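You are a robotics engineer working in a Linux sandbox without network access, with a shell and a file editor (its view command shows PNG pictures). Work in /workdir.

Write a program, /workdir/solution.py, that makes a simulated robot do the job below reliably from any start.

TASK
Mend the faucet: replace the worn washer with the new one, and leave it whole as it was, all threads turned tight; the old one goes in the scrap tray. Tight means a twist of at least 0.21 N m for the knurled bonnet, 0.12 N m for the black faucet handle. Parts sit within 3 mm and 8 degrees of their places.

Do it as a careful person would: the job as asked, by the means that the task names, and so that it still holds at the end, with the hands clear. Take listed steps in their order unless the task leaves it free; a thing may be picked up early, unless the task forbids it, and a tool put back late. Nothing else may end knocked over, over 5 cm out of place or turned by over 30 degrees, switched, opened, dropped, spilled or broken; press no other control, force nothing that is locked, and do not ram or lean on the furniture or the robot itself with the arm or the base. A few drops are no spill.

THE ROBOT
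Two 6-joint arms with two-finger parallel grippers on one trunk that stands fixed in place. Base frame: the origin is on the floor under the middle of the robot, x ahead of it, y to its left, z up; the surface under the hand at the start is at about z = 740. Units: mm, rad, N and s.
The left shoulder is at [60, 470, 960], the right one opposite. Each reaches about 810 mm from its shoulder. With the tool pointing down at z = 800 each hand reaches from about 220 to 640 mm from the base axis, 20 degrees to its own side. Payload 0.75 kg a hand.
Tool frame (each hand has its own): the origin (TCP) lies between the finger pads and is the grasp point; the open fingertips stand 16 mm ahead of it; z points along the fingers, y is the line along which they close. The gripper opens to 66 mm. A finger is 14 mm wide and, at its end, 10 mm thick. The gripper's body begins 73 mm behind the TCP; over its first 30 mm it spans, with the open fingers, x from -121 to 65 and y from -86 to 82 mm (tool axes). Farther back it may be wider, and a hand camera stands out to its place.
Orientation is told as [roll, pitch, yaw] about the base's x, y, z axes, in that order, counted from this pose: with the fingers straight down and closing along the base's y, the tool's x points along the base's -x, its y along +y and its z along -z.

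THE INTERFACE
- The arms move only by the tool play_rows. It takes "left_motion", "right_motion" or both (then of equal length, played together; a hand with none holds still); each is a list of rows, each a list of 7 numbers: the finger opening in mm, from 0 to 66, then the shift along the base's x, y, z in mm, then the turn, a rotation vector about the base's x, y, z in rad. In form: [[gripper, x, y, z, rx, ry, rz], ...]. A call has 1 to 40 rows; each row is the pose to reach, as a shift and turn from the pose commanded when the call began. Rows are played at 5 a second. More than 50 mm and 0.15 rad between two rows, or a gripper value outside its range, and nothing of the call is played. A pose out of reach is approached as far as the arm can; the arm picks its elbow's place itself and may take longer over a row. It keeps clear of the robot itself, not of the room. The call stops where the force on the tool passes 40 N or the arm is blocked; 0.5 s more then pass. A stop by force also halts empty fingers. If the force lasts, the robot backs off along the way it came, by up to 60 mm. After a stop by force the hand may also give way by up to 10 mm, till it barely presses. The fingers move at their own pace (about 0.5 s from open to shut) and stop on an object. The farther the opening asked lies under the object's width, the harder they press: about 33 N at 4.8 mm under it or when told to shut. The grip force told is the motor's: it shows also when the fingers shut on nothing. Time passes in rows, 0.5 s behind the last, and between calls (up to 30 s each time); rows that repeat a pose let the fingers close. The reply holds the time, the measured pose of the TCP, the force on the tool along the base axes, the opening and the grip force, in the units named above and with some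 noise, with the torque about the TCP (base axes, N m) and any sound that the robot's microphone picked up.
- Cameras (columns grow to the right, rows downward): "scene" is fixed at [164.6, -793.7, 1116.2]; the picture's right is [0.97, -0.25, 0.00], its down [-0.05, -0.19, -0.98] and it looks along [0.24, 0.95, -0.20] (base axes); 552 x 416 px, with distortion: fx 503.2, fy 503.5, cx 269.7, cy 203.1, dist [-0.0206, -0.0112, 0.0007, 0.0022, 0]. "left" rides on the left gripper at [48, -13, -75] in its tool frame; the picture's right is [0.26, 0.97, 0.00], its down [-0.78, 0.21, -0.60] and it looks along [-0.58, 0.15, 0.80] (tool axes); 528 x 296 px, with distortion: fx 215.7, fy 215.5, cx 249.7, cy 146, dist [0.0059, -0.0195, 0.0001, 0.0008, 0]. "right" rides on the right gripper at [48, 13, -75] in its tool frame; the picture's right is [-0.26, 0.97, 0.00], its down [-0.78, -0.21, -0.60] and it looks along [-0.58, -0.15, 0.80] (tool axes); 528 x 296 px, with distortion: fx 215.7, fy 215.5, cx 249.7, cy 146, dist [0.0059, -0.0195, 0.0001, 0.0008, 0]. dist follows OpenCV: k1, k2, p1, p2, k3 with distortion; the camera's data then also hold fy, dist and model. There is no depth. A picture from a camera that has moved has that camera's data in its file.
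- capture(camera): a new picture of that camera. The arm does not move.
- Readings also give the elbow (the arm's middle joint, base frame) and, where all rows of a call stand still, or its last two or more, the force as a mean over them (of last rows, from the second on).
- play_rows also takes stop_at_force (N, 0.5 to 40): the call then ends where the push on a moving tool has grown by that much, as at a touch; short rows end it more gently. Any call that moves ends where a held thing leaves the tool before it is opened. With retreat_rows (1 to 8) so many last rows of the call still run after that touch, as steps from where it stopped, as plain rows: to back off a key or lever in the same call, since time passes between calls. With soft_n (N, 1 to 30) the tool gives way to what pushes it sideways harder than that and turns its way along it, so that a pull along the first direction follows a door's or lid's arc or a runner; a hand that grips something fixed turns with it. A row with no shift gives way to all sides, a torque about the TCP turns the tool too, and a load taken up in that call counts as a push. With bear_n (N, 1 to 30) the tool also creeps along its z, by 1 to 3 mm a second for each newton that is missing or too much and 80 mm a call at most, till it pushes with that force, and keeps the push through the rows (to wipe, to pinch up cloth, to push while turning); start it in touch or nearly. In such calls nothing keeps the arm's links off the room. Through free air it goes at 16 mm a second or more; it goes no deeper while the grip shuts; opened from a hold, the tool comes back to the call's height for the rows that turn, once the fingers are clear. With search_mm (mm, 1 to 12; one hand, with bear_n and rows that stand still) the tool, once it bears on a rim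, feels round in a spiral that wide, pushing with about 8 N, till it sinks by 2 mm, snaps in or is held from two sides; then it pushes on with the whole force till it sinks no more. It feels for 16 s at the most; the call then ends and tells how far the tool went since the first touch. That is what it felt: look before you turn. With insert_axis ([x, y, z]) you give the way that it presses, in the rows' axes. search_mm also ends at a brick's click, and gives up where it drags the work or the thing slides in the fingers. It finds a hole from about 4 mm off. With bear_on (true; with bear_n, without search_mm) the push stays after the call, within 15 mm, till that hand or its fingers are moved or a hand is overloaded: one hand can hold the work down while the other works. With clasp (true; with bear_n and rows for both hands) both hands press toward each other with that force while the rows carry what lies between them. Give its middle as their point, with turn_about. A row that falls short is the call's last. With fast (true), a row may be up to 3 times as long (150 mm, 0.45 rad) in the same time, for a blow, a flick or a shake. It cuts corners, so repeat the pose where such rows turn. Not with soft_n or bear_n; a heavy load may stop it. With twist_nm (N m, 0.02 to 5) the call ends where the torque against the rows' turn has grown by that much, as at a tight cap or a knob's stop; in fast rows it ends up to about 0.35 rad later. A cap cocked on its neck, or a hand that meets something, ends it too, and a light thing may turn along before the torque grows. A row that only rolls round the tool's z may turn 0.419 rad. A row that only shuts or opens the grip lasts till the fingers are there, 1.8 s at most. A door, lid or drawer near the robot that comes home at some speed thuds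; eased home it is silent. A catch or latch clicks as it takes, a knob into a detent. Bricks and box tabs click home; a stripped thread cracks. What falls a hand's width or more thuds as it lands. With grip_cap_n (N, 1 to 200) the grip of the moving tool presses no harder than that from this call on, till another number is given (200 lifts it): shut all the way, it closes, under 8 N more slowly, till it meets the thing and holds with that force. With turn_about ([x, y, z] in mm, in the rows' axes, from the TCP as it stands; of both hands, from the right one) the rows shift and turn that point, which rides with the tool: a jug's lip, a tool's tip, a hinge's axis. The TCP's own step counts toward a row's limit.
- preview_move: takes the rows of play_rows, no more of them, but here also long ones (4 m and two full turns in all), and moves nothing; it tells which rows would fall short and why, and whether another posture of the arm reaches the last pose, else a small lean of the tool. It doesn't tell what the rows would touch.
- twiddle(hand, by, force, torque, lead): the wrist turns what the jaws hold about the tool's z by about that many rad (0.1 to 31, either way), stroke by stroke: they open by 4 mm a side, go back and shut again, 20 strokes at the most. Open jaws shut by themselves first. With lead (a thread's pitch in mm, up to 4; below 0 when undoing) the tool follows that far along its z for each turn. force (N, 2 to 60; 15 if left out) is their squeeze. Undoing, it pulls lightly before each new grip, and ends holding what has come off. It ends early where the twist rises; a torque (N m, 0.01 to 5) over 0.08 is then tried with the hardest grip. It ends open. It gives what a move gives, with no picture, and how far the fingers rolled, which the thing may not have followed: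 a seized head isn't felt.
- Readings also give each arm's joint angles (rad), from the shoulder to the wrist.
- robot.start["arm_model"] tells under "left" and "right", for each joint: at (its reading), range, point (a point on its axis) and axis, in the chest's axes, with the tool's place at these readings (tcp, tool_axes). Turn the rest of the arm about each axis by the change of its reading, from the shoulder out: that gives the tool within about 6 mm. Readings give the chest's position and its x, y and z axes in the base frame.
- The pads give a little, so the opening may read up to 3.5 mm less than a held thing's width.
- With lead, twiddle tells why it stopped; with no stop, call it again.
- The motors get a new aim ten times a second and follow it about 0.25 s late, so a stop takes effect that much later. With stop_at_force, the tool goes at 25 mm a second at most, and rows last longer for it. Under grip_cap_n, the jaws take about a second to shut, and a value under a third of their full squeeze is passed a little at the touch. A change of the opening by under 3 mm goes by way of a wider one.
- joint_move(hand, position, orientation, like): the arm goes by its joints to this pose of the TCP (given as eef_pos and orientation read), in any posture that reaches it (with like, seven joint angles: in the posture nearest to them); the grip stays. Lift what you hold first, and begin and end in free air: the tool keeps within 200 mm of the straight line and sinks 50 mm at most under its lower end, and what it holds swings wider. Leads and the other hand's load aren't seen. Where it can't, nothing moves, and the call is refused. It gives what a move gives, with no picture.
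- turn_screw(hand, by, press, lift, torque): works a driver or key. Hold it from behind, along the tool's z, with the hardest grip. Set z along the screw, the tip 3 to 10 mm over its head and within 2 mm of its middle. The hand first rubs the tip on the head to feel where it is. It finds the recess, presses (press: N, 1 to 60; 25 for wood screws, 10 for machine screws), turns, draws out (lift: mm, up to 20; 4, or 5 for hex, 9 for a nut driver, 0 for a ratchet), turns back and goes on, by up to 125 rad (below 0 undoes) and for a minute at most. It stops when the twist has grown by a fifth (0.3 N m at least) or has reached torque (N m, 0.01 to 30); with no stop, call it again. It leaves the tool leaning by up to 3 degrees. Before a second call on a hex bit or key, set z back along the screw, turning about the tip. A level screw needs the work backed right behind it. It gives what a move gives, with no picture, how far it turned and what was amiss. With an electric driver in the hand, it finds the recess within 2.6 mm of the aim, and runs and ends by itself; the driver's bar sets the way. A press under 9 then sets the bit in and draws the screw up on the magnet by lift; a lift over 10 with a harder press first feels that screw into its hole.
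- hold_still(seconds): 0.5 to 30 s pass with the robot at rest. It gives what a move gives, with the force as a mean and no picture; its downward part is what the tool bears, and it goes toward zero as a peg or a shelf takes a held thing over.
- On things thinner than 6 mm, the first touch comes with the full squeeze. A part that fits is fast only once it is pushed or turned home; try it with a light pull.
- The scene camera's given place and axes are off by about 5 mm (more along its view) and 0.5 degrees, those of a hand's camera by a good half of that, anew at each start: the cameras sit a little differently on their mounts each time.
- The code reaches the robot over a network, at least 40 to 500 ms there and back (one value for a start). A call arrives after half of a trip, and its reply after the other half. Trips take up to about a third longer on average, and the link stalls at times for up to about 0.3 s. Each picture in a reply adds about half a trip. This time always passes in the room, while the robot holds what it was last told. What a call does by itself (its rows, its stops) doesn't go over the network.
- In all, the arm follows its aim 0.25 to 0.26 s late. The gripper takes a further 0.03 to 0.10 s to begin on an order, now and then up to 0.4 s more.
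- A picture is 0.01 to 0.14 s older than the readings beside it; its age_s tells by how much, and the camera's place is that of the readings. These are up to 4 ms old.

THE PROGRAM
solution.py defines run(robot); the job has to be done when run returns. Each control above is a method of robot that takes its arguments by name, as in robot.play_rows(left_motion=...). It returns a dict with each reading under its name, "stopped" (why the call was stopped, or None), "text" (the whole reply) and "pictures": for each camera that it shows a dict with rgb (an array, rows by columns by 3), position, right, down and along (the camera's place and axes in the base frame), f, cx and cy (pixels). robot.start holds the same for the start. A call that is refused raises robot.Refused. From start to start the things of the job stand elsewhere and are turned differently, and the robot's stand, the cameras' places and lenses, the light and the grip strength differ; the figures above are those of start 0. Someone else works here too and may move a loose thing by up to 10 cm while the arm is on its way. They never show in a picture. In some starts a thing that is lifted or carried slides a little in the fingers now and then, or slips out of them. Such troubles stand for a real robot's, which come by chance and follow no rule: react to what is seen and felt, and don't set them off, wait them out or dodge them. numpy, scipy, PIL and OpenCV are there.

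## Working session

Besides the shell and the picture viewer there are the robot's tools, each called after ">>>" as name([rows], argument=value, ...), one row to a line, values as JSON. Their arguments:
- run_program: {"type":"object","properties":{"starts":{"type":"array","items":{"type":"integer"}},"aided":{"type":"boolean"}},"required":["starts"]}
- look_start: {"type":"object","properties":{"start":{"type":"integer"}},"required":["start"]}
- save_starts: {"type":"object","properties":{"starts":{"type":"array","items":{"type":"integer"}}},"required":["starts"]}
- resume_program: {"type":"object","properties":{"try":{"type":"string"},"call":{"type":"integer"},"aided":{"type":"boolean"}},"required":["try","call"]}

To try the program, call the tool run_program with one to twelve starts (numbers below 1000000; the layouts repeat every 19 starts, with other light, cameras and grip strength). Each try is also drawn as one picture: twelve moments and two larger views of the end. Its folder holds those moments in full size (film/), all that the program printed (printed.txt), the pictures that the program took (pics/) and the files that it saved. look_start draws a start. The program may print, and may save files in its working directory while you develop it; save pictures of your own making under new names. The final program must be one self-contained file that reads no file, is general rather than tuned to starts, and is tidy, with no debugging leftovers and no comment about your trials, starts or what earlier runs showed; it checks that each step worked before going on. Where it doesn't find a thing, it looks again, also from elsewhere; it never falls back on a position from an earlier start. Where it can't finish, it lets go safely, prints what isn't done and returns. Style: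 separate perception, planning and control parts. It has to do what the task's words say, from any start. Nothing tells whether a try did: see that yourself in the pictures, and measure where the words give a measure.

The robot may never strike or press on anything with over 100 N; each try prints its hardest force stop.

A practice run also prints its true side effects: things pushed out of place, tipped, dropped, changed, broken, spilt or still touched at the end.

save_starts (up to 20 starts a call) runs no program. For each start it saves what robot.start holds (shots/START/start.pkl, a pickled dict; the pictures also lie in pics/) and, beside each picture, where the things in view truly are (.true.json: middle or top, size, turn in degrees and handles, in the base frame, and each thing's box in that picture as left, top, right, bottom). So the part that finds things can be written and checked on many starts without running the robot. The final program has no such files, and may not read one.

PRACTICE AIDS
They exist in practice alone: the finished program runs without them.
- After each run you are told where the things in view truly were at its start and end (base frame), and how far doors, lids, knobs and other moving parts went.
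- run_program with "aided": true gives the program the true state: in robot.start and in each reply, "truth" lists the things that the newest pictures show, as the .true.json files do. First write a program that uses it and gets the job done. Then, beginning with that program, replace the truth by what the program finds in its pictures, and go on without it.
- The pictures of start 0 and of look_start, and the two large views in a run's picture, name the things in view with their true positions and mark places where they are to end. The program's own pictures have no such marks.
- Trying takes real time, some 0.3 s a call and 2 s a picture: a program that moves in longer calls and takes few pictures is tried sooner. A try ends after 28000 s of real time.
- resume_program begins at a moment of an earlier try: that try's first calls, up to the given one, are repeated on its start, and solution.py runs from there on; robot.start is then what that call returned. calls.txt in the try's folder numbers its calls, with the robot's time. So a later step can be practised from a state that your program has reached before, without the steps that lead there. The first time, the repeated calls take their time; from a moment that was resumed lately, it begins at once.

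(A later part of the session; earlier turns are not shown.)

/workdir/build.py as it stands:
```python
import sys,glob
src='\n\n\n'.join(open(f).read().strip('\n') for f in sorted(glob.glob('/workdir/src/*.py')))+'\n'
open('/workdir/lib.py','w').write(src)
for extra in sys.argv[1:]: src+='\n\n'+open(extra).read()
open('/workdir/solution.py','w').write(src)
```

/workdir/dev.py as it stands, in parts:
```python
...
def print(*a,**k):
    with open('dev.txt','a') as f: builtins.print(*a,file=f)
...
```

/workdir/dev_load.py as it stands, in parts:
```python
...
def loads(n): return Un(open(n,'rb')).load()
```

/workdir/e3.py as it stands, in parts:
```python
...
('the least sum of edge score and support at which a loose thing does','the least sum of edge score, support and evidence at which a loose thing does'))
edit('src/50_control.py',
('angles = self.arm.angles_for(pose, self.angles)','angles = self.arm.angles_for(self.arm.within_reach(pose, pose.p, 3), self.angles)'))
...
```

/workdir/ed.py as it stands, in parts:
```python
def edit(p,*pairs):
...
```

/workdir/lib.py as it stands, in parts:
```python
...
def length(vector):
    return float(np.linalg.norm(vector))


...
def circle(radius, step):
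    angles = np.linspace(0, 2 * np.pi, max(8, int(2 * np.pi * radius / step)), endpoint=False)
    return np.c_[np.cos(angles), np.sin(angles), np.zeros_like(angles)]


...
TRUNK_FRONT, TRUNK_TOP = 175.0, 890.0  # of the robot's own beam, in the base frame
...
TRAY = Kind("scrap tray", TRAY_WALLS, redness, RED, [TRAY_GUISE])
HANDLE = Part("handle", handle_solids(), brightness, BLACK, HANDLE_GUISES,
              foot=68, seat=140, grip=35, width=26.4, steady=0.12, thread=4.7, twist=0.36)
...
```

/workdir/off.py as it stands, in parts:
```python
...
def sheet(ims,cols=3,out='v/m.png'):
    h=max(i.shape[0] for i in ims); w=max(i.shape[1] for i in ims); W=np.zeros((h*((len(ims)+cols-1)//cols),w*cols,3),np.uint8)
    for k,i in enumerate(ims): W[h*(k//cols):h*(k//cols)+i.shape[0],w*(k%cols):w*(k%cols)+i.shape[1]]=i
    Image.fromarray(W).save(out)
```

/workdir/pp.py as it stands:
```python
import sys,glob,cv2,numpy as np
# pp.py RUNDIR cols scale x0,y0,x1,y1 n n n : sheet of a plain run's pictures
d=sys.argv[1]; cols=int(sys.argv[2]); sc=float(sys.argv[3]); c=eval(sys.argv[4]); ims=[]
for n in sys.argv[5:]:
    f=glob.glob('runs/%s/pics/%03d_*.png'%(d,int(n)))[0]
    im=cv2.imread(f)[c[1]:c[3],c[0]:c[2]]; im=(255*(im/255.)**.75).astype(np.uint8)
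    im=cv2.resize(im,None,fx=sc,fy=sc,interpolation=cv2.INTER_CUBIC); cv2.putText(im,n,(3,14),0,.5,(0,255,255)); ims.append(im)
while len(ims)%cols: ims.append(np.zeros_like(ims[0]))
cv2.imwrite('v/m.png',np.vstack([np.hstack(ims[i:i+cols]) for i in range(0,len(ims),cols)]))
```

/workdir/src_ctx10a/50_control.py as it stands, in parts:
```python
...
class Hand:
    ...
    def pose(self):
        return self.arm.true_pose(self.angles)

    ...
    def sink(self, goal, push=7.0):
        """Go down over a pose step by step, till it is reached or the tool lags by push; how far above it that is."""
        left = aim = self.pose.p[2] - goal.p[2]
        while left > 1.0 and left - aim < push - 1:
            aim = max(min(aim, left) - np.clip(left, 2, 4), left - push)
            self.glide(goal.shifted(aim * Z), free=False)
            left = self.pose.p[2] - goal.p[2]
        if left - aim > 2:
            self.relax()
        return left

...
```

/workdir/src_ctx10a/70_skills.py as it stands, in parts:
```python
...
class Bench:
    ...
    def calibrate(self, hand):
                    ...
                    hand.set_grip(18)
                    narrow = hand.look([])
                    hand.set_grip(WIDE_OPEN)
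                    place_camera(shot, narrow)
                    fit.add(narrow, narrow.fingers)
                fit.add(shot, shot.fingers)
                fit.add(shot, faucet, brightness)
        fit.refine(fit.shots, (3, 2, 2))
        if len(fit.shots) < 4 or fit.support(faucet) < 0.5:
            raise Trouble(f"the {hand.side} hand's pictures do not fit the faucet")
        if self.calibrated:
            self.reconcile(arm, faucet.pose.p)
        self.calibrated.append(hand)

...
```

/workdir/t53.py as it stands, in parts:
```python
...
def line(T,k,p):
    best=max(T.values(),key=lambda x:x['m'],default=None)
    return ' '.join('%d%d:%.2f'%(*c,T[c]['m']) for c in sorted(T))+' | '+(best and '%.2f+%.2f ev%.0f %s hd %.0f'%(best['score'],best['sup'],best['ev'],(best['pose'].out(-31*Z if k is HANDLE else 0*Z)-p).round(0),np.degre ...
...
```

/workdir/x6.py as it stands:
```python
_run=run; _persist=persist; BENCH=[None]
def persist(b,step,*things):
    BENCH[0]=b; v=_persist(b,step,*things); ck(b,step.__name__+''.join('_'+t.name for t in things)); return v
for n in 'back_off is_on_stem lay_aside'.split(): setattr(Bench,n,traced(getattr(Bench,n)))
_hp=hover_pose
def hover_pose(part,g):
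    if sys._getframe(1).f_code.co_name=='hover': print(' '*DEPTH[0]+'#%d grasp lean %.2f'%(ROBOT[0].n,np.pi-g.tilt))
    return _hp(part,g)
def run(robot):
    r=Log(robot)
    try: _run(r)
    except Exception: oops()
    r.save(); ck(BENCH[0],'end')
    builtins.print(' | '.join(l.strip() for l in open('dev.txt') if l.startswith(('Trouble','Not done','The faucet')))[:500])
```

```bash
cd /workdir && python - <<'E'
from ed import edit
edit('src/50_control.py',
('''        left = aim = self.pose.p[2] - goal.p[2]
''','''        push = min(push, length((goal.p - self.arm.shoulder)[:2]) / 70)  # near its shoulder the arm is stiffer
        left = aim = self.pose.p[2] - goal.p[2]
'''))
E
python build.py; grep -h "calibrate ->" runs/01[89]_*/dev.txt runs/02[01]_*/dev.txt | awk '{n=$1; sub("#","",n); if (n+0>45) print $NF}' | sort | tr '\n' ' '; echo; cat x10.py; cat t55.py; cat dev_load.py f.sh
```

```text
0.72 0.73 0.75 0.75 0.75 0.77 0.77 0.78 0.78 0.80 
# drill: parts fall out of the fingers on the way; up to two a try
PLAN={}
_travel=Bench.travel
def travel(b,h,pose,margin=20.,without=()):
    caller=sys._getframe(1).f_code.co_name
    if not PLAN:
        rng=np.random.default_rng(int(abs(b.robot.start['right_eef_pos'][0]*10+b.robot.start['left_eef_pos'][1]*1000)))
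        opts=[(HANDLE,'set_down'),(HANDLE,'put_on'),(BONNET,'set_down'),(BONNET,'put_on'),(NEW_WASHER,'put_on')]
        PLAN['rng']=rng; i=rng.integers(2); j=2+rng.integers(3); PLAN['todo']=[opts[i],opts[j]]; print('PLAN',[(p.name,c) for p,c in PLAN['todo']])
    if h.load and (h.part,caller) in PLAN['todo']:
        PLAN['todo'].remove((h.part,caller))
        path=route(h.arm,h.angles,h.arm.angles_for(pose),b.room.gauge(h.opening,h.load,without),margin)
        k=max(1,int(PLAN['rng'].uniform(.05,.95)*len(path))); h.follow(path[:k])
        print('#%d DROP'%b.robot.n,h.part.name,brief(h.pose)); h.set_grip(h.part.width+10); b.robot.hold_still(seconds=2); h.set_grip(0)
    _travel(b,h,pose,margin,without)
Bench.travel=travel
Bench.hover=traced(Bench.hover); Bench.picker=traced(Bench.picker,None,False); plan_setting_=plan_setting
from lay import *
import sys
L=layouts(); rng=np.random.default_rng(int(sys.argv[1]))
I=lambda p:None if p is None else tuple(int(x) for x in p[:2])
class H: pass
for st in (list(map(int,sys.argv[2:])) or range(19)):
    s0=pickle.load(open(f'shots/{st}/start.pkl','rb')); tr=L[st]
    arms={h:mk_arm(s0,h) for h in('left','right')}
    F=np.r_[tr['knurled bonnet']['centre'][:2],740]; main=min(arms,key=lambda h:length(arms[h].shoulder-F)); A=arms[main]; B=arms['left' if main=='right' else 'right']
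    for part,mode in ((HANDLE,'lie'),(HANDLE,'lie'),(BONNET,'ud'),(BONNET,'lie')):
        t0=time.time(); room=Room(Body(STAND,upright(F)))
        room.things[TRAY]=Body(TRAY.solids,upright(np.r_[tr['scrap tray']['centre'][:2],740],np.radians(tr['scrap tray']['yaw'])))
        if part is BONNET: room.things[HANDLE]=Body(HANDLE.solids,Pose(next(parking_places(A,A,room,HANDLE))+68*Z))
        def lying(p,hd): return Body(part.solids,Pose(np.r_[p[:2],740+(13.8 if part is HANDLE else 14.65)],turn(hd*Z)@turn(1.55*Y)))
        obs=np.concatenate([b.surface for b in room.bodies()])[:,:2]
        while True:
            p=F+(rng.uniform(-200,60),rng.uniform(-220,120)*(1 if main=='right' else -1),0)
            body=lying(p,rng.uniform(0,7)) if mode=='lie' else Body(part.solids,Pose(p+9.75*Z,turn(np.pi*X)))
            if np.linalg.norm(body.surface[::5,None,:2]-obs,axis=2).min()>4: break
        room.things[part]=body; out=[]; ok=False
        for it in range(6):
            body=room.things[part]; g=[plan_grasp(a,room,part,body) for a in (A,B)]
            k=int(g[0][0]>max(AWKWARD,g[1][0]) and bool(list(islice(parking_places(B,A,room,part),1)))); arm=(A,B)[k]
            if g[k][1] is None: out.append('NOGRASP'); break
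            G=grasp_pose(part,body,*g[k][1]); load=Body(part.solids,G.inverse()@body.pose,held=True); room.things.pop(part)
            out.append('%s[%.1f,%.1f]'%('MH'[k],wrap(g[k][1][0]-arm.bearing(body.pose.p)),g[k][1][1]))
            if k==0 and load.pose.tilt>np.pi-.7 and plan_insertion(A,room,part,load): ok=True; break
            pl=next(parking_places(arm,A,room,part,load),None)
            if pl is None: out.append('NOPLACE'); break
            yaw,tilt=plan_setting(arm,room,part,load,pl,setting_tilts(part)); S=setting_pose(load,pl,yaw,tilt); P=S@load.pose
            out.append('set%s[%.1f,%.1f]t%.1f'%(I(pl),yaw-arm.bearing(pl),(np.pi-S.tilt)*np.sign(S.R[2,0]*-1),tilt))
            room.things[part]=Body(part.solids,Pose(pl+part.foot*Z)) if tilt<1 else lying(P.p,np.arctan2(P.R[1,2],P.R[0,2]))
        print(st,part.name,mode,I(p),'OK' if ok else 'FAIL',*out,'%.0fs'%(time.time()-t0),flush=True)
import pickle, lib
class J: pass
class Un(pickle.Unpickler):
    def persistent_load(s,p): return None if p=='robot' else getattr(lib,p[4:],J)
def loads(n): return Un(open(n,'rb')).load()
#!/bin/sh
# f.sh RUN from to [width]: compact log
./lg.sh $1 $2 $3 400 | grep -v "stops so far\|plan_grasp.*inf" | sed -E 's/<\[[-0-9. ]+\] t\[-?0\. -?0\.\]> \[/[/; s/ t\[-?0\. -?0\. ?\]//g; s/: the torque grew.*//; s/\| stopped in.*//' | cut -c1-${4:-150}
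```

```bash
cd /workdir && sed -i 's/fit.support(faucet) < 0.5:/fit.support(faucet) < 0.56:/' src/70_skills.py && python build.py && cat > t66.py <<'E'
from off import *
from dev_load import loads
import sys
ims=[]
for st in (57,62,63,69,58):
    b=loads(f'runs/021_start{st}/ck_end.pkl'); room=b.room; F=room.faucet.pose.p
    im=np.full((500,500,3),255,np.uint8); sc=1.1
    px=lambda P:np.c_[250-(P[:,1]-F[1]+60)*sc,170-(P[:,0]-F[0])*sc].astype(int)
    for k,body in [(None,room.faucet),*room.things.items()]:
        for p in px(body.surface): cv2.circle(im,tuple(map(int,p)),1,{None:(0,0,0),TRAY:(255,0,0),HANDLE:(0,0,255)}.get(k,(0,160,0)),-1)
    cv2.line(im,(0,int(170-(TRUNK_FRONT-F[0])*sc)),(500,int(170-(TRUNK_FRONT-F[0])*sc)),(0,0,0))
    cv2.putText(im,'%d F%s'%(st,F[:2].round()),(3,14),0,.5,(0,0,0)); ims.append(im)
    print(st,{k.name:(v.pose.p.round(),v.pose.R[:,2].round(2)) for k,v in room.things.items()})
sheet(ims,3)
E
python t66.py
```

```text
57 {'scrap tray': (array([ 375., -121.,  739.]), array([0., 0., 1.])), 'new washer': (array([398., -10., 856.]), array([ 0., -0.,  1.])), 'bonnet': (array([398., -10., 853.]), array([ 0., -0.,  1.])), 'handle': (array([ 333., -182.,  753.]), array([ 0.73, -0.68,  0.03]))}
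62 {'scrap tray': (array([ 428., -307.,  741.]), array([-0., -0.,  1.])), 'new washer': (array([ 396., -114.,  858.]), array([-0.,  0.,  1.])), 'bonnet': (array([ 396., -114.,  856.]), array([-0.,  0.,  1.])), 'handle': (array([ 401., -215.,  754.]), array([ 1.  , -0.08, -0.03]))}
63 {'scrap tray': (array([ 396., -106.,  741.]), array([-0., -0.,  1.])), 'handle': (array([ 508., -121.,  755.]), array([0.94, 0.35, 0.03])), 'new washer': (array([ 500., -113.,  857.]), array([ 0., -0.,  1.])), 'bonnet': (array([ 500., -113.,  855.]), array([ 0., -0.,  1.]))}
69 {'scrap tray': (array([355.,   3., 744.]), array([ 0., -0.,  1.])), 'handle': (array([ 355., -115.,  810.]), array([0., 0., 1.])), 'new washer': (array([405.,  -4., 858.]), array([0., 0., 1.])), 'bonnet': (array([ 490., -215.,  757.]), array([-0.94, -0.34,  0.  ]))}
58 {'scrap tray': (array([313.,  83., 743.]), array([-0., -0.,  1.])), 'new washer': (array([347., 214., 758.]), array([0., 0., 1.])), 'handle': (array([257., 214., 810.]), array([0., 0., 1.])), 'bonnet': (array([333., 241., 752.]), array([0., 0., 1.])), 'worn washer': (array([389., 282., 745.]), array([-0.01,  0.  ,  1.  ]))}
```

View /workdir/v/m.png

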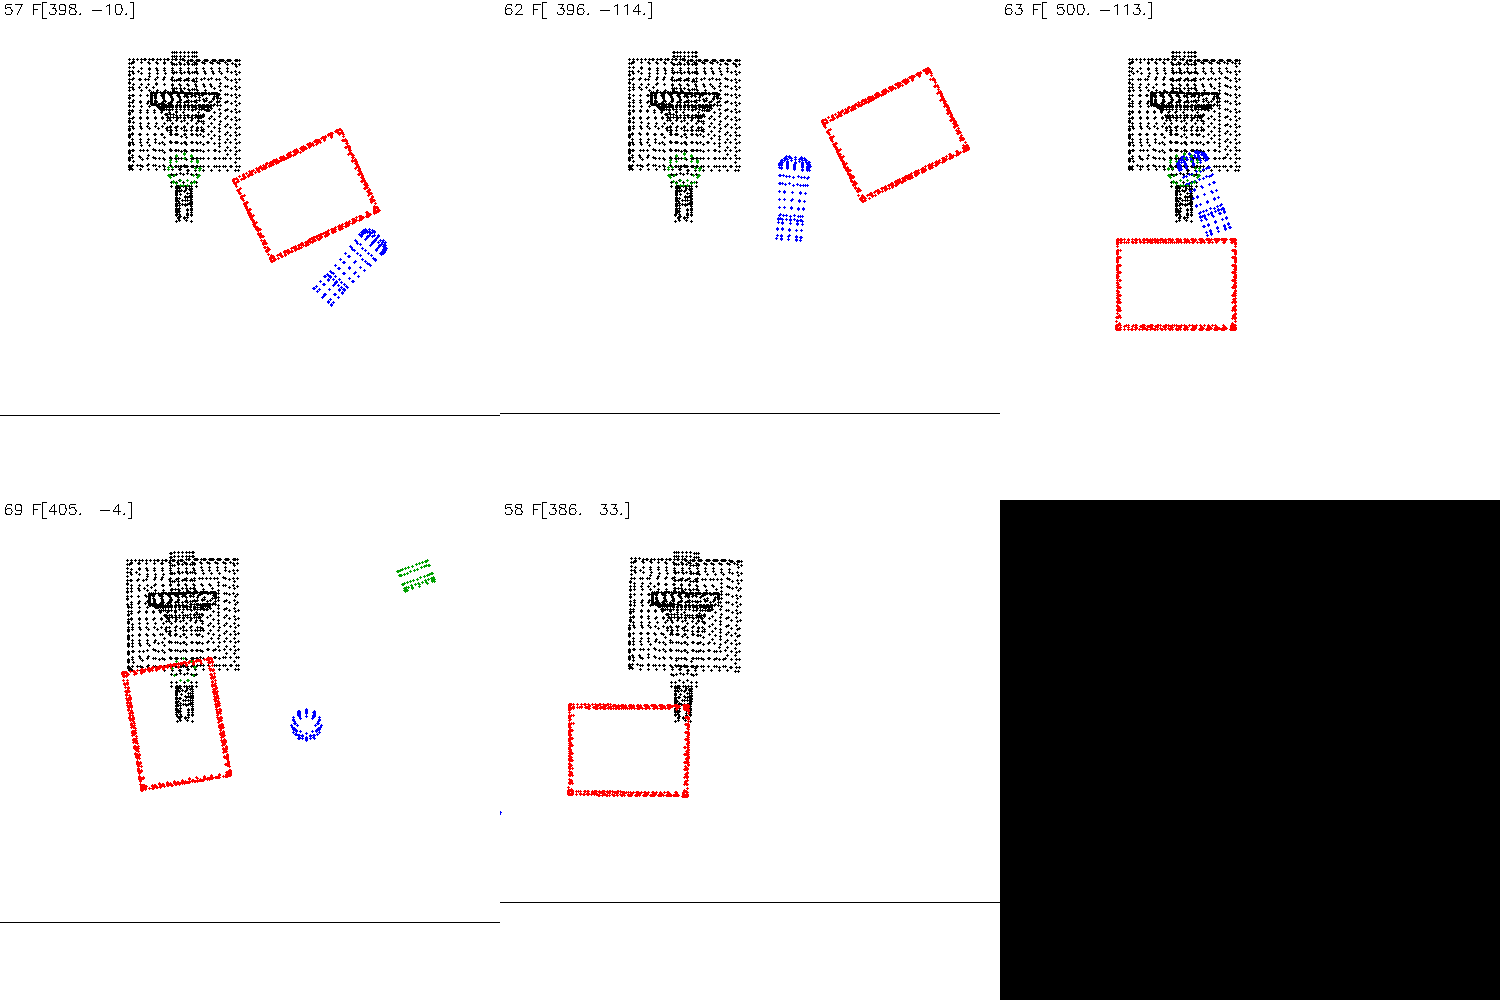

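```bash
cd /workdir && python build.py dev.py x6.py
```

```text
(no output)
```

>>> run_program(starts=[119,131,132,133,134,135,136,137,138,139,140,141], aided=true)

```text
start 119: the program ran to its end; ended at 1038 s after 337 calls; force stops 0; side effects: none; picture: runs/027_start119/film.png
truly, at the start (base frame, mm): new washer middle [330.0, -78.0, 756.0], turned -109.0 degrees; knurled bonnet middle [400.0, -110.0, 854.0], turned -90.0 degrees; black faucet handle middle [400.0, -110.0, 917.0], turned -90.0 degrees; scrap top [433.0, -303.0, 744.0], turned -61.0 degrees; mini keg middle [400.0, 550.0, 843.0], turned -90.0 degrees; black beer tap middle [474.0, 370.0, 772.0], turned -90.0 degrees; leaflet middle [723.0, 550.0, 973.0], turned -90.0 degrees; keg lid middle [370.0, 370.0, 749.0], turned 90.0 degrees; teal tap handle middle [260.0, 380.0, 767.0], turned 90.0 degrees; scrap tray middle [433.0, -303.0, 751.0], turned -61.0 degrees; grey gas regulator middle [485.0, 285.0, 772.0], turned -90.0 degrees; blue relief valve middle [370.0, 280.0, 754.0], turned 90.0 degrees; valve rest middle [370.0, 280.0, 745.0], turned -90.0 degrees; washer block middle [330.0, -78.0, 749.0], turned -109.0 degrees
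truly, at the end (base frame, mm): knurled bonnet middle [400.0, -110.0, 854.0], turned -87.0 degrees; black faucet handle middle [400.0, -110.0, 917.0], turned 17.0 degrees; worn washer middle [437.0, -301.0, 748.0], turned -90.0 degrees; scrap top [433.0, -303.0, 744.0], turned -61.0 degrees; teal tap handle middle [260.0, 380.0, 767.0], turned 90.0 degrees; keg lid middle [370.0, 370.0, 749.0], turned 90.0 degrees; blue relief valve middle [370.0, 280.0, 754.0], turned 90.0 degrees; mini keg middle [400.0, 550.0, 843.0], turned -90.0 degrees; valve rest middle [370.0, 280.0, 745.0], turned -90.0 degrees; scrap tray middle [433.0, -303.0, 751.0], turned -61.0 degrees; black beer tap middle [474.0, 370.0, 772.0], turned -90.0 degrees; grey gas regulator middle [485.0, 285.0, 772.0], turned -90.0 degrees
The faucet is mended.

start 131: the program ran to its end; ended at 945 s after 325 calls; force stops 0; side effects: none; picture: runs/027_start131/film.png
truly, at the start (base frame, mm): new washer middle [353.0, 33.0, 756.0], turned -51.0 degrees; knurled bonnet middle [400.0, -60.0, 854.0], turned -90.0 degrees; black faucet handle middle [400.0, -60.0, 917.0], turned -90.0 degrees; scrap top [407.0, -130.0, 748.0], turned -168.0 degrees; washer block middle [353.0, 33.0, 749.0], turned -51.0 degrees; scrap tray middle [407.0, -130.0, 755.0], turned -168.0 degrees; blue relief valve middle [370.0, 330.0, 754.0], turned 90.0 degrees
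truly, at the end (base frame, mm): new washer middle [400.0, -59.0, 856.0], turned -105.0 degrees; knurled bonnet middle [400.0, -60.0, 854.0], turned 130.0 degrees; black faucet handle middle [400.0, -60.0, 917.0], turned -51.0 degrees; worn washer middle [406.0, -127.0, 753.0], turned 127.0 degrees; scrap top [407.0, -130.0, 748.0], turned -168.0 degrees; teal tap handle middle [260.0, 430.0, 767.0], turned 90.0 degrees; yellow pressure knob middle [260.0, 345.0, 747.0], turned 90.0 degrees; blue relief valve middle [370.0, 330.0, 754.0], turned 90.0 degrees; keg lid middle [370.0, 420.0, 749.0], turned 90.0 degrees; valve rest middle [370.0, 330.0, 745.0], turned -90.0 degrees; mini keg middle [400.0, 600.0, 843.0], turned -90.0 degrees; grey gas regulator middle [485.0, 335.0, 772.0], turned -90.0 degrees; scrap tray middle [407.0, -130.0, 755.0], turned -168.0 degrees
The faucet is mended.

start 132: the program ran to its end; ended at 857 s after 334 calls; force stops 0; side effects: none; picture: runs/027_start132/film.png
truly, at the start (base frame, mm): new washer middle [413.0, 45.0, 756.0], turned -53.0 degrees; knurled bonnet middle [500.0, -110.0, 854.0], turned -90.0 degrees; black faucet handle middle [500.0, -110.0, 917.0], turned -90.0 degrees; scrap top [456.0, -198.0, 744.0], turned 134.0 degrees; washer block middle [413.0, 45.0, 749.0], turned -53.0 degrees; scrap tray middle [456.0, -198.0, 751.0], turned 134.0 degrees; yellow pressure knob middle [360.0, 295.0, 747.0], turned 90.0 degrees
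truly, at the end (base frame, mm): new washer middle [500.0, -110.0, 856.0], turned -69.0 degrees; knurled bonnet middle [500.0, -110.0, 854.0], turned -132.0 degrees; black faucet handle middle [500.0, -110.0, 917.0], turned -96.0 degrees; worn washer middle [462.0, -197.0, 748.0], turned 127.0 degrees; scrap top [456.0, -198.0, 744.0], turned 134.0 degrees; teal tap handle middle [360.0, 380.0, 767.0], turned 90.0 degrees; yellow pressure knob middle [360.0, 295.0, 747.0], turned 90.0 degrees; keg lid middle [470.0, 370.0, 749.0], turned 90.0 degrees; blue relief valve middle [470.0, 280.0, 754.0], turned 90.0 degrees; valve rest middle [470.0, 280.0, 745.0], turned -90.0 degrees; mini keg middle [500.0, 550.0, 843.0], turned -90.0 degrees; scrap tray middle [456.0, -198.0, 751.0], turned 134.0 degrees
The faucet is mended.

start 133: the program ran to its end; ended at 1135 s after 412 calls; force stops 0; side effects: none; picture: runs/027_start133/film.png
truly, at the start (base frame, mm): new washer middle [317.0, 173.0, 756.0], turned -67.0 degrees; knurled bonnet middle [400.0, -10.0, 854.0], turned -90.0 degrees; black faucet handle middle [400.0, -10.0, 917.0], turned -90.0 degrees; scrap top [375.0, -119.0, 744.0], turned -60.0 degrees; washer block middle [317.0, 173.0, 749.0], turned -67.0 degrees; scrap tray middle [375.0, -119.0, 751.0], turned -60.0 degrees
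truly, at the end (base frame, mm): new washer middle [400.0, -10.0, 856.0], turned 19.0 degrees; knurled bonnet middle [400.0, -10.0, 854.0], turned -129.0 degrees; black faucet handle middle [400.0, -10.0, 917.0], turned -86.0 degrees; worn washer middle [378.0, -119.0, 748.0], turned -141.0 degrees; scrap top [375.0, -119.0, 744.0], turned -60.0 degrees; teal tap handle middle [260.0, 480.0, 767.0], turned 90.0 degrees; grey gas regulator middle [485.0, 385.0, 772.0], turned -90.0 degrees; washer block middle [319.0, 172.0, 749.0], turned -67.0 degrees; scrap tray middle [375.0, -119.0, 751.0], turned -60.0 degrees
Trouble: the place for the bonnet is no longer free. | Trouble: the place for the bonnet is no longer free. | The faucet is mended.

start 134: the program ran to its end; ended at 878 s after 354 calls; force stops 0; side effects: none; picture: runs/027_start134/film.png
truly, at the start (base frame, mm): new washer middle [358.0, 221.0, 756.0], turned -102.0 degrees; knurled bonnet middle [400.0, 40.0, 854.0], turned -90.0 degrees; black faucet handle middle [400.0, 40.0, 917.0], turned -90.0 degrees; scrap top [335.0, 91.0, 744.0], turned -91.0 degrees; washer block middle [358.0, 221.0, 749.0], turned -102.0 degrees; blue relief valve middle [370.0, 430.0, 754.0], turned 90.0 degrees; valve rest middle [370.0, 430.0, 745.0], turned -90.0 degrees; yellow pressure knob middle [260.0, 445.0, 747.0], turned 90.0 degrees; scrap tray middle [335.0, 91.0, 751.0], turned -91.0 degrees; grey gas regulator middle [485.0, 435.0, 772.0], turned -90.0 degrees; teal tap handle middle [260.0, 530.0, 767.0], turned 90.0 degrees; keg lid middle [370.0, 520.0, 749.0], turned 90.0 degrees
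truly, at the end (base frame, mm): knurled bonnet middle [400.0, 40.0, 854.0], turned -93.0 degrees; black faucet handle middle [400.0, 40.0, 917.0], turned -87.0 degrees; worn washer middle [332.0, 90.0, 748.0], turned -116.0 degrees; scrap top [335.0, 91.0, 744.0], turned -91.0 degrees; washer block middle [362.0, 218.0, 749.0], turned -99.0 degrees; grey gas regulator middle [485.0, 435.0, 772.0], turned -90.0 degrees
The faucet is mended.

start 135: the program ran to its end; ended at 997 s after 345 calls; force stops 0; side effects: none; picture: runs/027_start135/film.png
truly, at the start (base frame, mm): new washer middle [392.0, 129.0, 756.0], turned -70.0 degrees; knurled bonnet middle [400.0, -60.0, 854.0], turned -90.0 degrees; black faucet handle middle [400.0, -60.0, 917.0], turned -90.0 degrees; scrap top [421.0, -227.0, 744.0], turned -86.0 degrees; washer block middle [392.0, 129.0, 749.0], turned -70.0 degrees; scrap tray middle [421.0, -227.0, 751.0], turned -86.0 degrees; blue relief valve middle [370.0, 330.0, 754.0], turned 90.0 degrees; leaflet middle [634.0, -43.0, 873.0], turned -77.0 degrees; yellow pressure knob middle [260.0, 345.0, 747.0], turned 90.0 degrees; valve rest middle [370.0, 330.0, 745.0], turned -90.0 degrees
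truly, at the end (base frame, mm): new washer middle [400.0, -59.0, 856.0], turned -81.0 degrees; knurled bonnet middle [400.0, -60.0, 854.0], turned -103.0 degrees; black faucet handle middle [400.0, -60.0, 917.0], turned -157.0 degrees; worn washer middle [424.0, -227.0, 748.0], turned 31.0 degrees; scrap top [421.0, -227.0, 744.0], turned -86.0 degrees; teal tap handle middle [260.0, 430.0, 767.0], turned 90.0 degrees; yellow pressure knob middle [260.0, 345.0, 747.0], turned 90.0 degrees; blue relief valve middle [370.0, 330.0, 754.0], turned 90.0 degrees; keg lid middle [370.0, 420.0, 749.0], turned 90.0 degrees; valve rest middle [370.0, 330.0, 745.0], turned -90.0 degrees; mini keg middle [400.0, 600.0, 843.0], turned -90.0 degrees; grey gas regulator middle [485.0, 335.0, 772.0], turned -90.0 degrees; scrap tray middle [421.0, -227.0, 751.0], turned -86.0 degrees; washer block middle [391.0, 126.0, 749.0], turned -70.0 degrees
The faucet is mended.

start 136: the program ran to its end; ended at 924 s after 351 calls; force stops 0; side effects: none; picture: runs/027_start136/film.png
truly, at the start (base frame, mm): new washer middle [528.0, 21.0, 756.0], turned -98.0 degrees; knurled bonnet middle [500.0, -160.0, 854.0], turned -90.0 degrees; black faucet handle middle [500.0, -160.0, 917.0], turned -90.0 degrees; scrap top [498.0, -288.0, 744.0], turned -120.0 degrees; mini keg middle [500.0, 500.0, 843.0], turned -90.0 degrees; teal tap handle middle [360.0, 330.0, 767.0], turned 90.0 degrees
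truly, at the end (base frame, mm): new washer middle [500.0, -160.0, 856.0], turned -109.0 degrees; knurled bonnet middle [500.0, -160.0, 854.0], turned -83.0 degrees; black faucet handle middle [500.0, -160.0, 917.0], turned -68.0 degrees; worn washer middle [495.0, -288.0, 748.0], turned -148.0 degrees; scrap top [498.0, -288.0, 744.0], turned -120.0 degrees; teal tap handle middle [360.0, 330.0, 767.0], turned 90.0 degrees; yellow pressure knob middle [360.0, 245.0, 747.0], turned 90.0 degrees; mini keg middle [500.0, 500.0, 843.0], turned -90.0 degrees; keg lid middle [470.0, 320.0, 749.0], turned 90.0 degrees; blue relief valve middle [470.0, 230.0, 754.0], turned 90.0 degrees; scrap tray middle [498.0, -288.0, 751.0], turned -120.0 degrees; valve rest middle [470.0, 230.0, 745.0], turned -90.0 degrees
The faucet is mended.

start 137: the program ran to its end; ended at 908 s after 358 calls; force stops 0; side effects: none; picture: runs/027_start137/film.png
truly, at the start (base frame, mm): new washer middle [418.0, 59.0, 756.0], turned -68.0 degrees; knurled bonnet middle [450.0, -110.0, 854.0], turned -90.0 degrees; black faucet handle middle [450.0, -110.0, 917.0], turned -90.0 degrees; scrap top [391.0, -97.0, 747.0], turned -150.0 degrees; washer block middle [418.0, 59.0, 749.0], turned -68.0 degrees; scrap tray middle [391.0, -97.0, 754.0], turned -150.0 degrees; yellow pressure knob middle [310.0, 295.0, 747.0], turned 90.0 degrees; blue relief valve middle [420.0, 280.0, 754.0], turned 90.0 degrees; valve rest middle [420.0, 280.0, 745.0], turned -90.0 degrees
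truly, at the end (base frame, mm): new washer middle [450.0, -109.0, 856.0], turned -81.0 degrees; knurled bonnet middle [450.0, -110.0, 854.0], turned -96.0 degrees; black faucet handle middle [450.0, -110.0, 917.0], turned -68.0 degrees; worn washer middle [393.0, -94.0, 751.0], turned 6.0 degrees; scrap top [391.0, -97.0, 747.0], turned -150.0 degrees; teal tap handle middle [310.0, 380.0, 767.0], turned 90.0 degrees; yellow pressure knob middle [310.0, 295.0, 747.0], turned 90.0 degrees; keg lid middle [420.0, 370.0, 749.0], turned 90.0 degrees; blue relief valve middle [420.0, 280.0, 754.0], turned 90.0 degrees; valve rest middle [420.0, 280.0, 745.0], turned -90.0 degrees; mini keg middle [450.0, 550.0, 843.0], turned -90.0 degrees; black beer tap middle [524.0, 370.0, 772.0], turned -90.0 degrees; grey gas regulator middle [535.0, 285.0, 772.0], turned -90.0 degrees
The faucet is mended.

start 138: the program ran to its end; ended at 885 s after 334 calls; force stops 0; side effects: none; picture: runs/027_start138/film.png
truly, at the start (base frame, mm): new washer middle [330.0, -78.0, 756.0], turned -109.0 degrees; knurled bonnet middle [400.0, -110.0, 854.0], turned -90.0 degrees; black faucet handle middle [400.0, -110.0, 917.0], turned -90.0 degrees; scrap top [433.0, -303.0, 744.0], turned -61.0 degrees; mini keg middle [400.0, 550.0, 843.0], turned -90.0 degrees; teal tap handle middle [260.0, 380.0, 767.0], turned 90.0 degrees; keg lid middle [370.0, 370.0, 749.0], turned 90.0 degrees; scrap tray middle [433.0, -303.0, 751.0], turned -61.0 degrees; black beer tap middle [474.0, 370.0, 772.0], turned -90.0 degrees; yellow pressure knob middle [260.0, 295.0, 747.0], turned 90.0 degrees; blue relief valve middle [370.0, 280.0, 754.0], turned 90.0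 degrees; valve rest middle [370.0, 280.0, 745.0], turned -90.0 degrees
truly, at the end (base frame, mm): new washer middle [400.0, -110.0, 856.0], turned 173.0 degrees; knurled bonnet middle [400.0, -110.0, 854.0], turned -87.0 degrees; black faucet handle middle [400.0, -110.0, 917.0], turned -88.0 degrees; teal tap handle middle [260.0, 380.0, 767.0], turned 90.0 degrees; yellow pressure knob middle [260.0, 295.0, 747.0], turned 90.0 degrees; keg lid middle [370.0, 370.0, 749.0], turned 90.0 degrees; blue relief valve middle [370.0, 280.0, 754.0], turned 90.0 degrees; mini keg middle [400.0, 550.0, 843.0], turned -90.0 degrees; valve rest middle [370.0, 280.0, 745.0], turned -90.0 degrees; scrap tray middle [433.0, -303.0, 751.0], turned -61.0 degrees; black beer tap middle [474.0, 370.0, 772.0], turned -90.0 degrees; grey gas regulator middle [485.0, 285.0, 772.0], turned -90.0 degrees
The faucet is mended.

start 139: the program ran to its end; ended at 918 s after 374 calls; force stops 0; side effects: none; picture: runs/027_start139/film.png
truly, at the start (base frame, mm): new washer middle [455.0, 77.0, 756.0], turned -70.0 degrees; knurled bonnet middle [500.0, -110.0, 854.0], turned -90.0 degrees; black faucet handle middle [500.0, -110.0, 917.0], turned -90.0 degrees; scrap top [394.0, -103.0, 744.0], turned 90.0 degrees; scrap tray middle [394.0, -103.0, 751.0], turned 90.0 degrees; washer block middle [455.0, 77.0, 749.0], turned -70.0 degrees; yellow pressure knob middle [360.0, 295.0, 747.0], turned 90.0 degrees; blue relief valve middle [470.0, 280.0, 754.0], turned 90.0 degrees
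truly, at the end (base frame, mm): new washer middle [500.0, -110.0, 856.0], turned -83.0 degrees; knurled bonnet middle [500.0, -110.0, 854.0], turned -99.0 degrees; black faucet handle middle [500.0, -110.0, 917.0], turned -85.0 degrees; worn washer middle [392.0, -103.0, 748.0], turned -82.0 degrees; scrap top [394.0, -103.0, 744.0], turned 90.0 degrees; teal tap handle middle [360.0, 380.0, 767.0], turned 90.0 degrees; yellow pressure knob middle [360.0, 295.0, 747.0], turned 90.0 degrees; keg lid middle [470.0, 370.0, 749.0], turned 90.0 degrees; blue relief valve middle [470.0, 280.0, 754.0], turned 90.0 degrees; valve rest middle [470.0, 280.0, 745.0], turned -90.0 degrees; mini keg middle [500.0, 550.0, 843.0], turned -90.0 degrees
The faucet is mended.

start 140: the program ran to its end; ended at 1005 s after 367 calls; force stops 0; side effects: none; picture: runs/027_start140/film.png
truly, at the start (base frame, mm): new washer middle [380.0, 80.0, 756.0], turned -124.0 degrees; knurled bonnet middle [400.0, -60.0, 854.0], turned -90.0 degrees; black faucet handle middle [400.0, -60.0, 917.0], turned -90.0 degrees; scrap top [442.0, -252.0, 744.0], turned -103.0 degrees; washer block middle [380.0, 80.0, 749.0], turned -124.0 degrees; scrap tray middle [442.0, -252.0, 751.0], turned -103.0 degrees
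truly, at the end (base frame, mm): new washer middle [400.0, -59.0, 856.0], turned -132.0 degrees; knurled bonnet middle [400.0, -60.0, 854.0], turned -178.0 degrees; black faucet handle middle [400.0, -60.0, 917.0], turned -66.0 degrees; worn washer middle [441.0, -253.0, 748.0], turned 27.0 degrees; scrap top [442.0, -252.0, 744.0], turned -103.0 degrees; teal tap handle middle [260.0, 430.0, 767.0], turned 90.0 degrees; yellow pressure knob middle [260.0, 345.0, 747.0], turned 90.0 degrees; blue relief valve middle [370.0, 330.0, 754.0], turned 90.0 degrees; keg lid middle [370.0, 420.0, 749.0], turned 90.0 degrees; valve rest middle [370.0, 330.0, 745.0], turned -90.0 degrees; grey gas regulator middle [485.0, 335.0, 772.0], turned -90.0 degrees; black beer tap middle [474.0, 420.0, 772.0], turned -90.0 degrees; mini keg middle [400.0, 600.0, 843.0], turned -90.0 degrees; scrap tray middle [442.0, -252.0, 751.0], turned -103.0 degrees
Trouble: the right hand does not reach [381.  76. 770.]. | Trouble: the right hand does not reach [381.  76. 766.]. | Trouble: the fingers have missed the bonnet. | The faucet is mended.

start 141: the program ran to its end; ended at 554 s after 217 calls; force stops 0; side effects: none; picture: runs/027_start141/film.png
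truly, at the start (base frame, mm): new washer middle [407.0, -54.0, 756.0], turned 122.0 degrees; knurled bonnet middle [500.0, -110.0, 854.0], turned -90.0 degrees; black faucet handle middle [500.0, -110.0, 917.0], turned -90.0 degrees; scrap top [417.0, -244.0, 744.0], turned -60.0 degrees; scrap tray middle [417.0, -244.0, 751.0], turned -60.0 degrees; washer block middle [399.0, -40.0, 749.0], turned -105.0 degrees
truly, at the end (base frame, mm): new washer middle [647.0, -3.0, 744.0], turned 97.0 degrees; knurled bonnet middle [497.0, -348.0, 750.0], turned -71.0 degrees; black faucet handle middle [336.0, -126.0, 777.0], turned -60.0 degrees; worn washer middle [418.0, -243.0, 748.0], turned -98.0 degrees; scrap top [417.0, -244.0, 744.0], turned -60.0 degrees; teal tap handle middle [360.0, 380.0, 767.0], turned 90.0 degrees; yellow pressure knob middle [360.0, 295.0, 747.0], turned 90.0 degrees; keg lid middle [470.0, 370.0, 749.0], turned 90.0 degrees; scrap tray middle [417.0, -244.0, 751.0], turned -60.0 degrees; blue relief valve middle [470.0, 280.0, 754.0], turned 90.0 degrees; valve rest middle [470.0, 280.0, 745.0], turned -90.0 degrees; mini keg middle [500.0, 550.0, 843.0], turned -90.0 degrees
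Trouble: the fingers have missed the new washer. | Trouble: the new washer is out of the right hand's reach. | Trouble: the new washer is out of the right hand's reach. | Trouble: the new washer is out of the right hand's reach. | Trouble: the new washer is out of the right hand's reach. | Trouble: the new washer is out of the right hand's reach. | Not done: putting the new washer in; screwing the bonnet on tight; screwing the handle on tight.
```

```bash
cd /workdir; grep -n "new washer" runs/027_start141/dev.txt | head -40 | cut -c1-200; cat t57.py; python t57.py 027_start141 "new washer" 0 217 | tail -30
```

```text
7:#30 spot(() new washer <[ 495.3 -108.3  740.7] t[-0.  0.]> [ 435.51 -238.42  740.66] 200 [0. 0. 1.]) -> None score 0.17
8:#32 spot(() new washer <[ 495.3 -108.3  740.7] t[-0.  0.]> [435.09  21.58 740.66] 200 [0. 0. 1.]) -> body<[403.2 -52.9 756.7] t[-0. -0.]> score 0.85
9:#34 spot(() new washer <[ 495.3 -108.3  740.7] t[-0.  0.]> [403.22 -52.86 756.71] 130 [-0. -0.  1.]) -> body<[401.5 -54.  756.9] t[-0.  0.]> score 0.85
10:CK find_new washer 34
73:#163 fetch(new washer)
75: #163 find(new washer)
76:  #165 spot(() new washer <[ 495.3 -108.3  740.7] t[-0.  0.]> [401.5  -54.   756.87] 130 [-0.  0.  1.]) -> body<[402.3 -54.2 756.4] t[-0. -0.]> score 0.89
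77: #165 pick(right new washer)
79:  #168 spot(() new washer <[ 495.3 -108.3  740.7] t[-0.  0.]> [402.34 -54.22 756.41] 45 [0. 0. 1.]) -> body<[401.6 -53.8 756.6] t[-0.  0.]> score 0.98
81:  #176 !! pick the fingers have missed the new washer
82: #176 !! fetch the fingers have missed the new washer
83:Trouble: the fingers have missed the new washer.
85:#178 fetch(new washer)
87: #178 find(new washer)
88:  #180 spot(() new washer <[ 495.3 -108.3  740.7] t[-0.  0.]> [401.62 -53.84 756.57] 130 [-0.  0.  1.]) -> None score 0.12
89:  #182 spot((,) new washer <[ 495.3 -108.3  740.7] t[-0.  0.]> [401.62 -53.84 756.57] 130 [-0.  0.  1.]) -> None score 0.10
90:  #184 spot((,,) new washer <[ 495.3 -108.3  740.7] t[-0.  0.]> [401.62 -53.84 756.57] 130 [-0.  0.  1.]) -> None score 0.11
91:  #186 spot(() new washer <[ 495.3 -108.3  740.7] t[-0.  0.]> [ 355.3  -108.55  740.66] 200 [0. 0. 1.]) -> None score 0.31
92:  #188 spot(() new washer <[ 495.3 -108.3  740.7] t[-0.  0.]> [435.09  21.58 740.66] 200 [0. 0. 1.]) -> None score 0.12
93:  #190 spot(() new washer <[ 495.3 -108.3  740.7] t[-0.  0.]> [325.01  71.4  740.66] 200 [0. 0. 1.]) -> None score 0.68
94:  #192 spot(() new washer <[ 495.3 -108.3  740.7] t[-0.  0.]> [535.02  61.74 740.66] 200 [0. 0. 1.]) -> None score 0.65
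95:  #194 spot(() new washer <[ 495.3 -108.3  740.7] t[-0.  0.]> [ 435.51 -238.42  740.66] 200 [0. 0. 1.]) -> None score 0.18
96:  #196 spot(() new washer <[ 495.3 -108.3  740.7] t[-0.  0.]> [444.84 171.59 740.66] 200 [0. 0. 1.]) -> body<[623.5  -2.5 756.4] t[0. 0.]> score 0.70
97:  #198 spot(() new washer <[ 495.3 -108.3  740.7] t[-0.  0.]> [623.52  -2.51 756.45] 130 [0. 0. 1.]) -> body<[623.9  -2.1 756.1] t[0. 0.]> score 0.64
98: #198 pick(right new washer)
99:  #199 !! pick the new washer is out of the right hand's reach
100: #199 !! fetch the new washer is out of the right hand's reach
101:Trouble: the new washer is out of the right hand's reach.
103:#200 fetch(new washer)
105: #200 find(new washer)
106:  #202 spot(() new washer <[ 495.3 -108.3  740.7] t[-0.  0.]> [623.93  -2.08 756.09] 130 [0. 0. 1.]) -> body<[624.8  -1.9 756. ] t[0. 0.]> score 0.63
107: #202 pick(right new washer)
108:  #203 !! pick the new washer is out of the right hand's reach
109: #203 !! fetch the new washer is out of the right hand's reach
110:Trouble: the new washer is out of the right hand's reach.
112:#204 fetch(new washer)
114: #204 find(new washer)
115:  #206 spot(() new washer <[ 495.3 -108.3  740.7] t[-0.  0.]> [624.79  -1.86 756.02] 130 [0. 0. 1.]) -> body<[625.1  -2.  756.1] t[0. 0.]> score 0.64
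116: #206 pick(right new washer)
117:  #207 !! pick the new washer is out of the right hand's reach
import sys; from off import *
log=load(sys.argv[1]); name=sys.argv[2]; a,b=int(sys.argv[3]),int(sys.argv[4]); h=sys.argv[5] if len(sys.argv)>5 else 'right'
for n,kw,d in log:
    if a<=d['n']<=b:
        t=[t for t in d.get('truth') or [] if name in t['name']]
        print(d['n'],n[:4],np.array(d.get(h+'_eef_pos',[])),d.get(h+'_gripper_width'),{k:v for k,v in t[0].items() if k not in('name','box','size')} if t else None)
188 capt [] None {'centre': [647.0, -3.0, 744.0], 'yaw': 97.0, 'tilt': 0, 'foot_top_z': [740.0, 748.0]}
189 play [283.4  23.6 977.7] 20.2 {'centre': [647.0, -3.0, 744.0], 'yaw': 97.0, 'tilt': 0, 'foot_top_z': [740.0, 748.0]}
190 capt [] None {'centre': [647.0, -3.0, 744.0], 'yaw': 97.0, 'tilt': 0, 'foot_top_z': [740.0, 748.0]}
191 play [453.5 -11.8 969.7] 20.2 {'centre': [647.0, -3.0, 744.0], 'yaw': 97.0, 'tilt': 0, 'foot_top_z': [740.0, 748.0]}
192 capt [] None {'centre': [647.0, -3.0, 744.0], 'yaw': 97.0, 'tilt': 0, 'foot_top_z': [740.0, 748.0]}
193 play [ 375.4 -257.6  995.7] 20.2 {'centre': [647.0, -3.0, 744.0], 'yaw': 97.0, 'tilt': 0, 'foot_top_z': [740.0, 748.0]}
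194 capt [] None {'centre': [647.0, -3.0, 744.0], 'yaw': 97.0, 'tilt': 0, 'foot_top_z': [740.0, 748.0]}
195 play [348.3  48.9 935.2] 20.2 {'centre': [647.0, -3.0, 744.0], 'yaw': 97.0, 'tilt': 0, 'foot_top_z': [740.0, 748.0]}
196 capt [] None {'centre': [647.0, -3.0, 744.0], 'yaw': 97.0, 'tilt': 0, 'foot_top_z': [740.0, 748.0]}
197 play [505.9  -4.3 864.2] 20.2 {'centre': [647.0, -3.0, 744.0], 'yaw': 97.0, 'tilt': 0, 'foot_top_z': [740.0, 748.0]}
198 capt [] None {'centre': [647.0, -3.0, 744.0], 'yaw': 97.0, 'tilt': 0, 'foot_top_z': [740.0, 748.0]}
199 play [505.5  -3.  863.3] 42.1 {'centre': [647.0, -3.0, 744.0], 'yaw': 97.0, 'tilt': 0, 'foot_top_z': [740.0, 748.0]}
200 play [505.5  -3.1 863.3] 55.8 {'centre': [647.0, -3.0, 744.0], 'yaw': 97.0, 'tilt': 0, 'foot_top_z': [740.0, 748.0]}
201 play [507.   -2.3 868.2] 55.8 {'centre': [647.0, -3.0, 744.0], 'yaw': 97.0, 'tilt': 0, 'foot_top_z': [740.0, 748.0]}
202 capt [] None {'centre': [647.0, -3.0, 744.0], 'yaw': 97.0, 'tilt': 0, 'foot_top_z': [740.0, 748.0]}
203 play [507.2  -1.3 868.7] 42.2 {'centre': [647.0, -3.0, 744.0], 'yaw': 97.0, 'tilt': 0, 'foot_top_z': [740.0, 748.0]}
204 play [507.3  -1.4 868.7] 56.0 {'centre': [647.0, -3.0, 744.0], 'yaw': 97.0, 'tilt': 0, 'foot_top_z': [740.0, 748.0]}
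205 play [506.4  -1.5 867.3] 56.0 {'centre': [647.0, -3.0, 744.0], 'yaw': 97.0, 'tilt': 0, 'foot_top_z': [740.0, 748.0]}
206 capt [] None {'centre': [647.0, -3.0, 744.0], 'yaw': 97.0, 'tilt': 0, 'foot_top_z': [740.0, 748.0]}
207 play [506.4  -1.6 867.8] 41.9 {'centre': [647.0, -3.0, 744.0], 'yaw': 97.0, 'tilt': 0, 'foot_top_z': [740.0, 748.0]}
208 play [506.4  -1.8 867.8] 56.1 {'centre': [647.0, -3.0, 744.0], 'yaw': 97.0, 'tilt': 0, 'foot_top_z': [740.0, 748.0]}
209 play [506.8  -0.6 868.8] 56.1 {'centre': [647.0, -3.0, 744.0], 'yaw': 97.0, 'tilt': 0, 'foot_top_z': [740.0, 748.0]}
210 capt [] None {'centre': [647.0, -3.0, 744.0], 'yaw': 97.0, 'tilt': 0, 'foot_top_z': [740.0, 748.0]}
211 play [507.   -0.4 869.3] 42.0 {'centre': [647.0, -3.0, 744.0], 'yaw': 97.0, 'tilt': 0, 'foot_top_z': [740.0, 748.0]}
212 play [507.2  -0.3 869.5] 56.2 {'centre': [647.0, -3.0, 744.0], 'yaw': 97.0, 'tilt': 0, 'foot_top_z': [740.0, 748.0]}
213 play [507.4  -0.  869.8] 56.2 {'centre': [647.0, -3.0, 744.0], 'yaw': 97.0, 'tilt': 0, 'foot_top_z': [740.0, 748.0]}
214 capt [] None {'centre': [647.0, -3.0, 744.0], 'yaw': 97.0, 'tilt': 0, 'foot_top_z': [740.0, 748.0]}
215 play [507.2   0.6 868.6] 42.2 {'centre': [647.0, -3.0, 744.0], 'yaw': 97.0, 'tilt': 0, 'foot_top_z': [740.0, 748.0]}
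216 play [506.5   0.3 868.8] 56.3 {'centre': [647.0, -3.0, 744.0], 'yaw': 97.0, 'tilt': 0, 'foot_top_z': [740.0, 748.0]}
217 play [ 252.7 -376.3 1083.1] 56.3 {'centre': [647.0, -3.0, 744.0], 'yaw': 97.0, 'tilt': 0, 'foot_top_z': [740.0, 748.0]}
```

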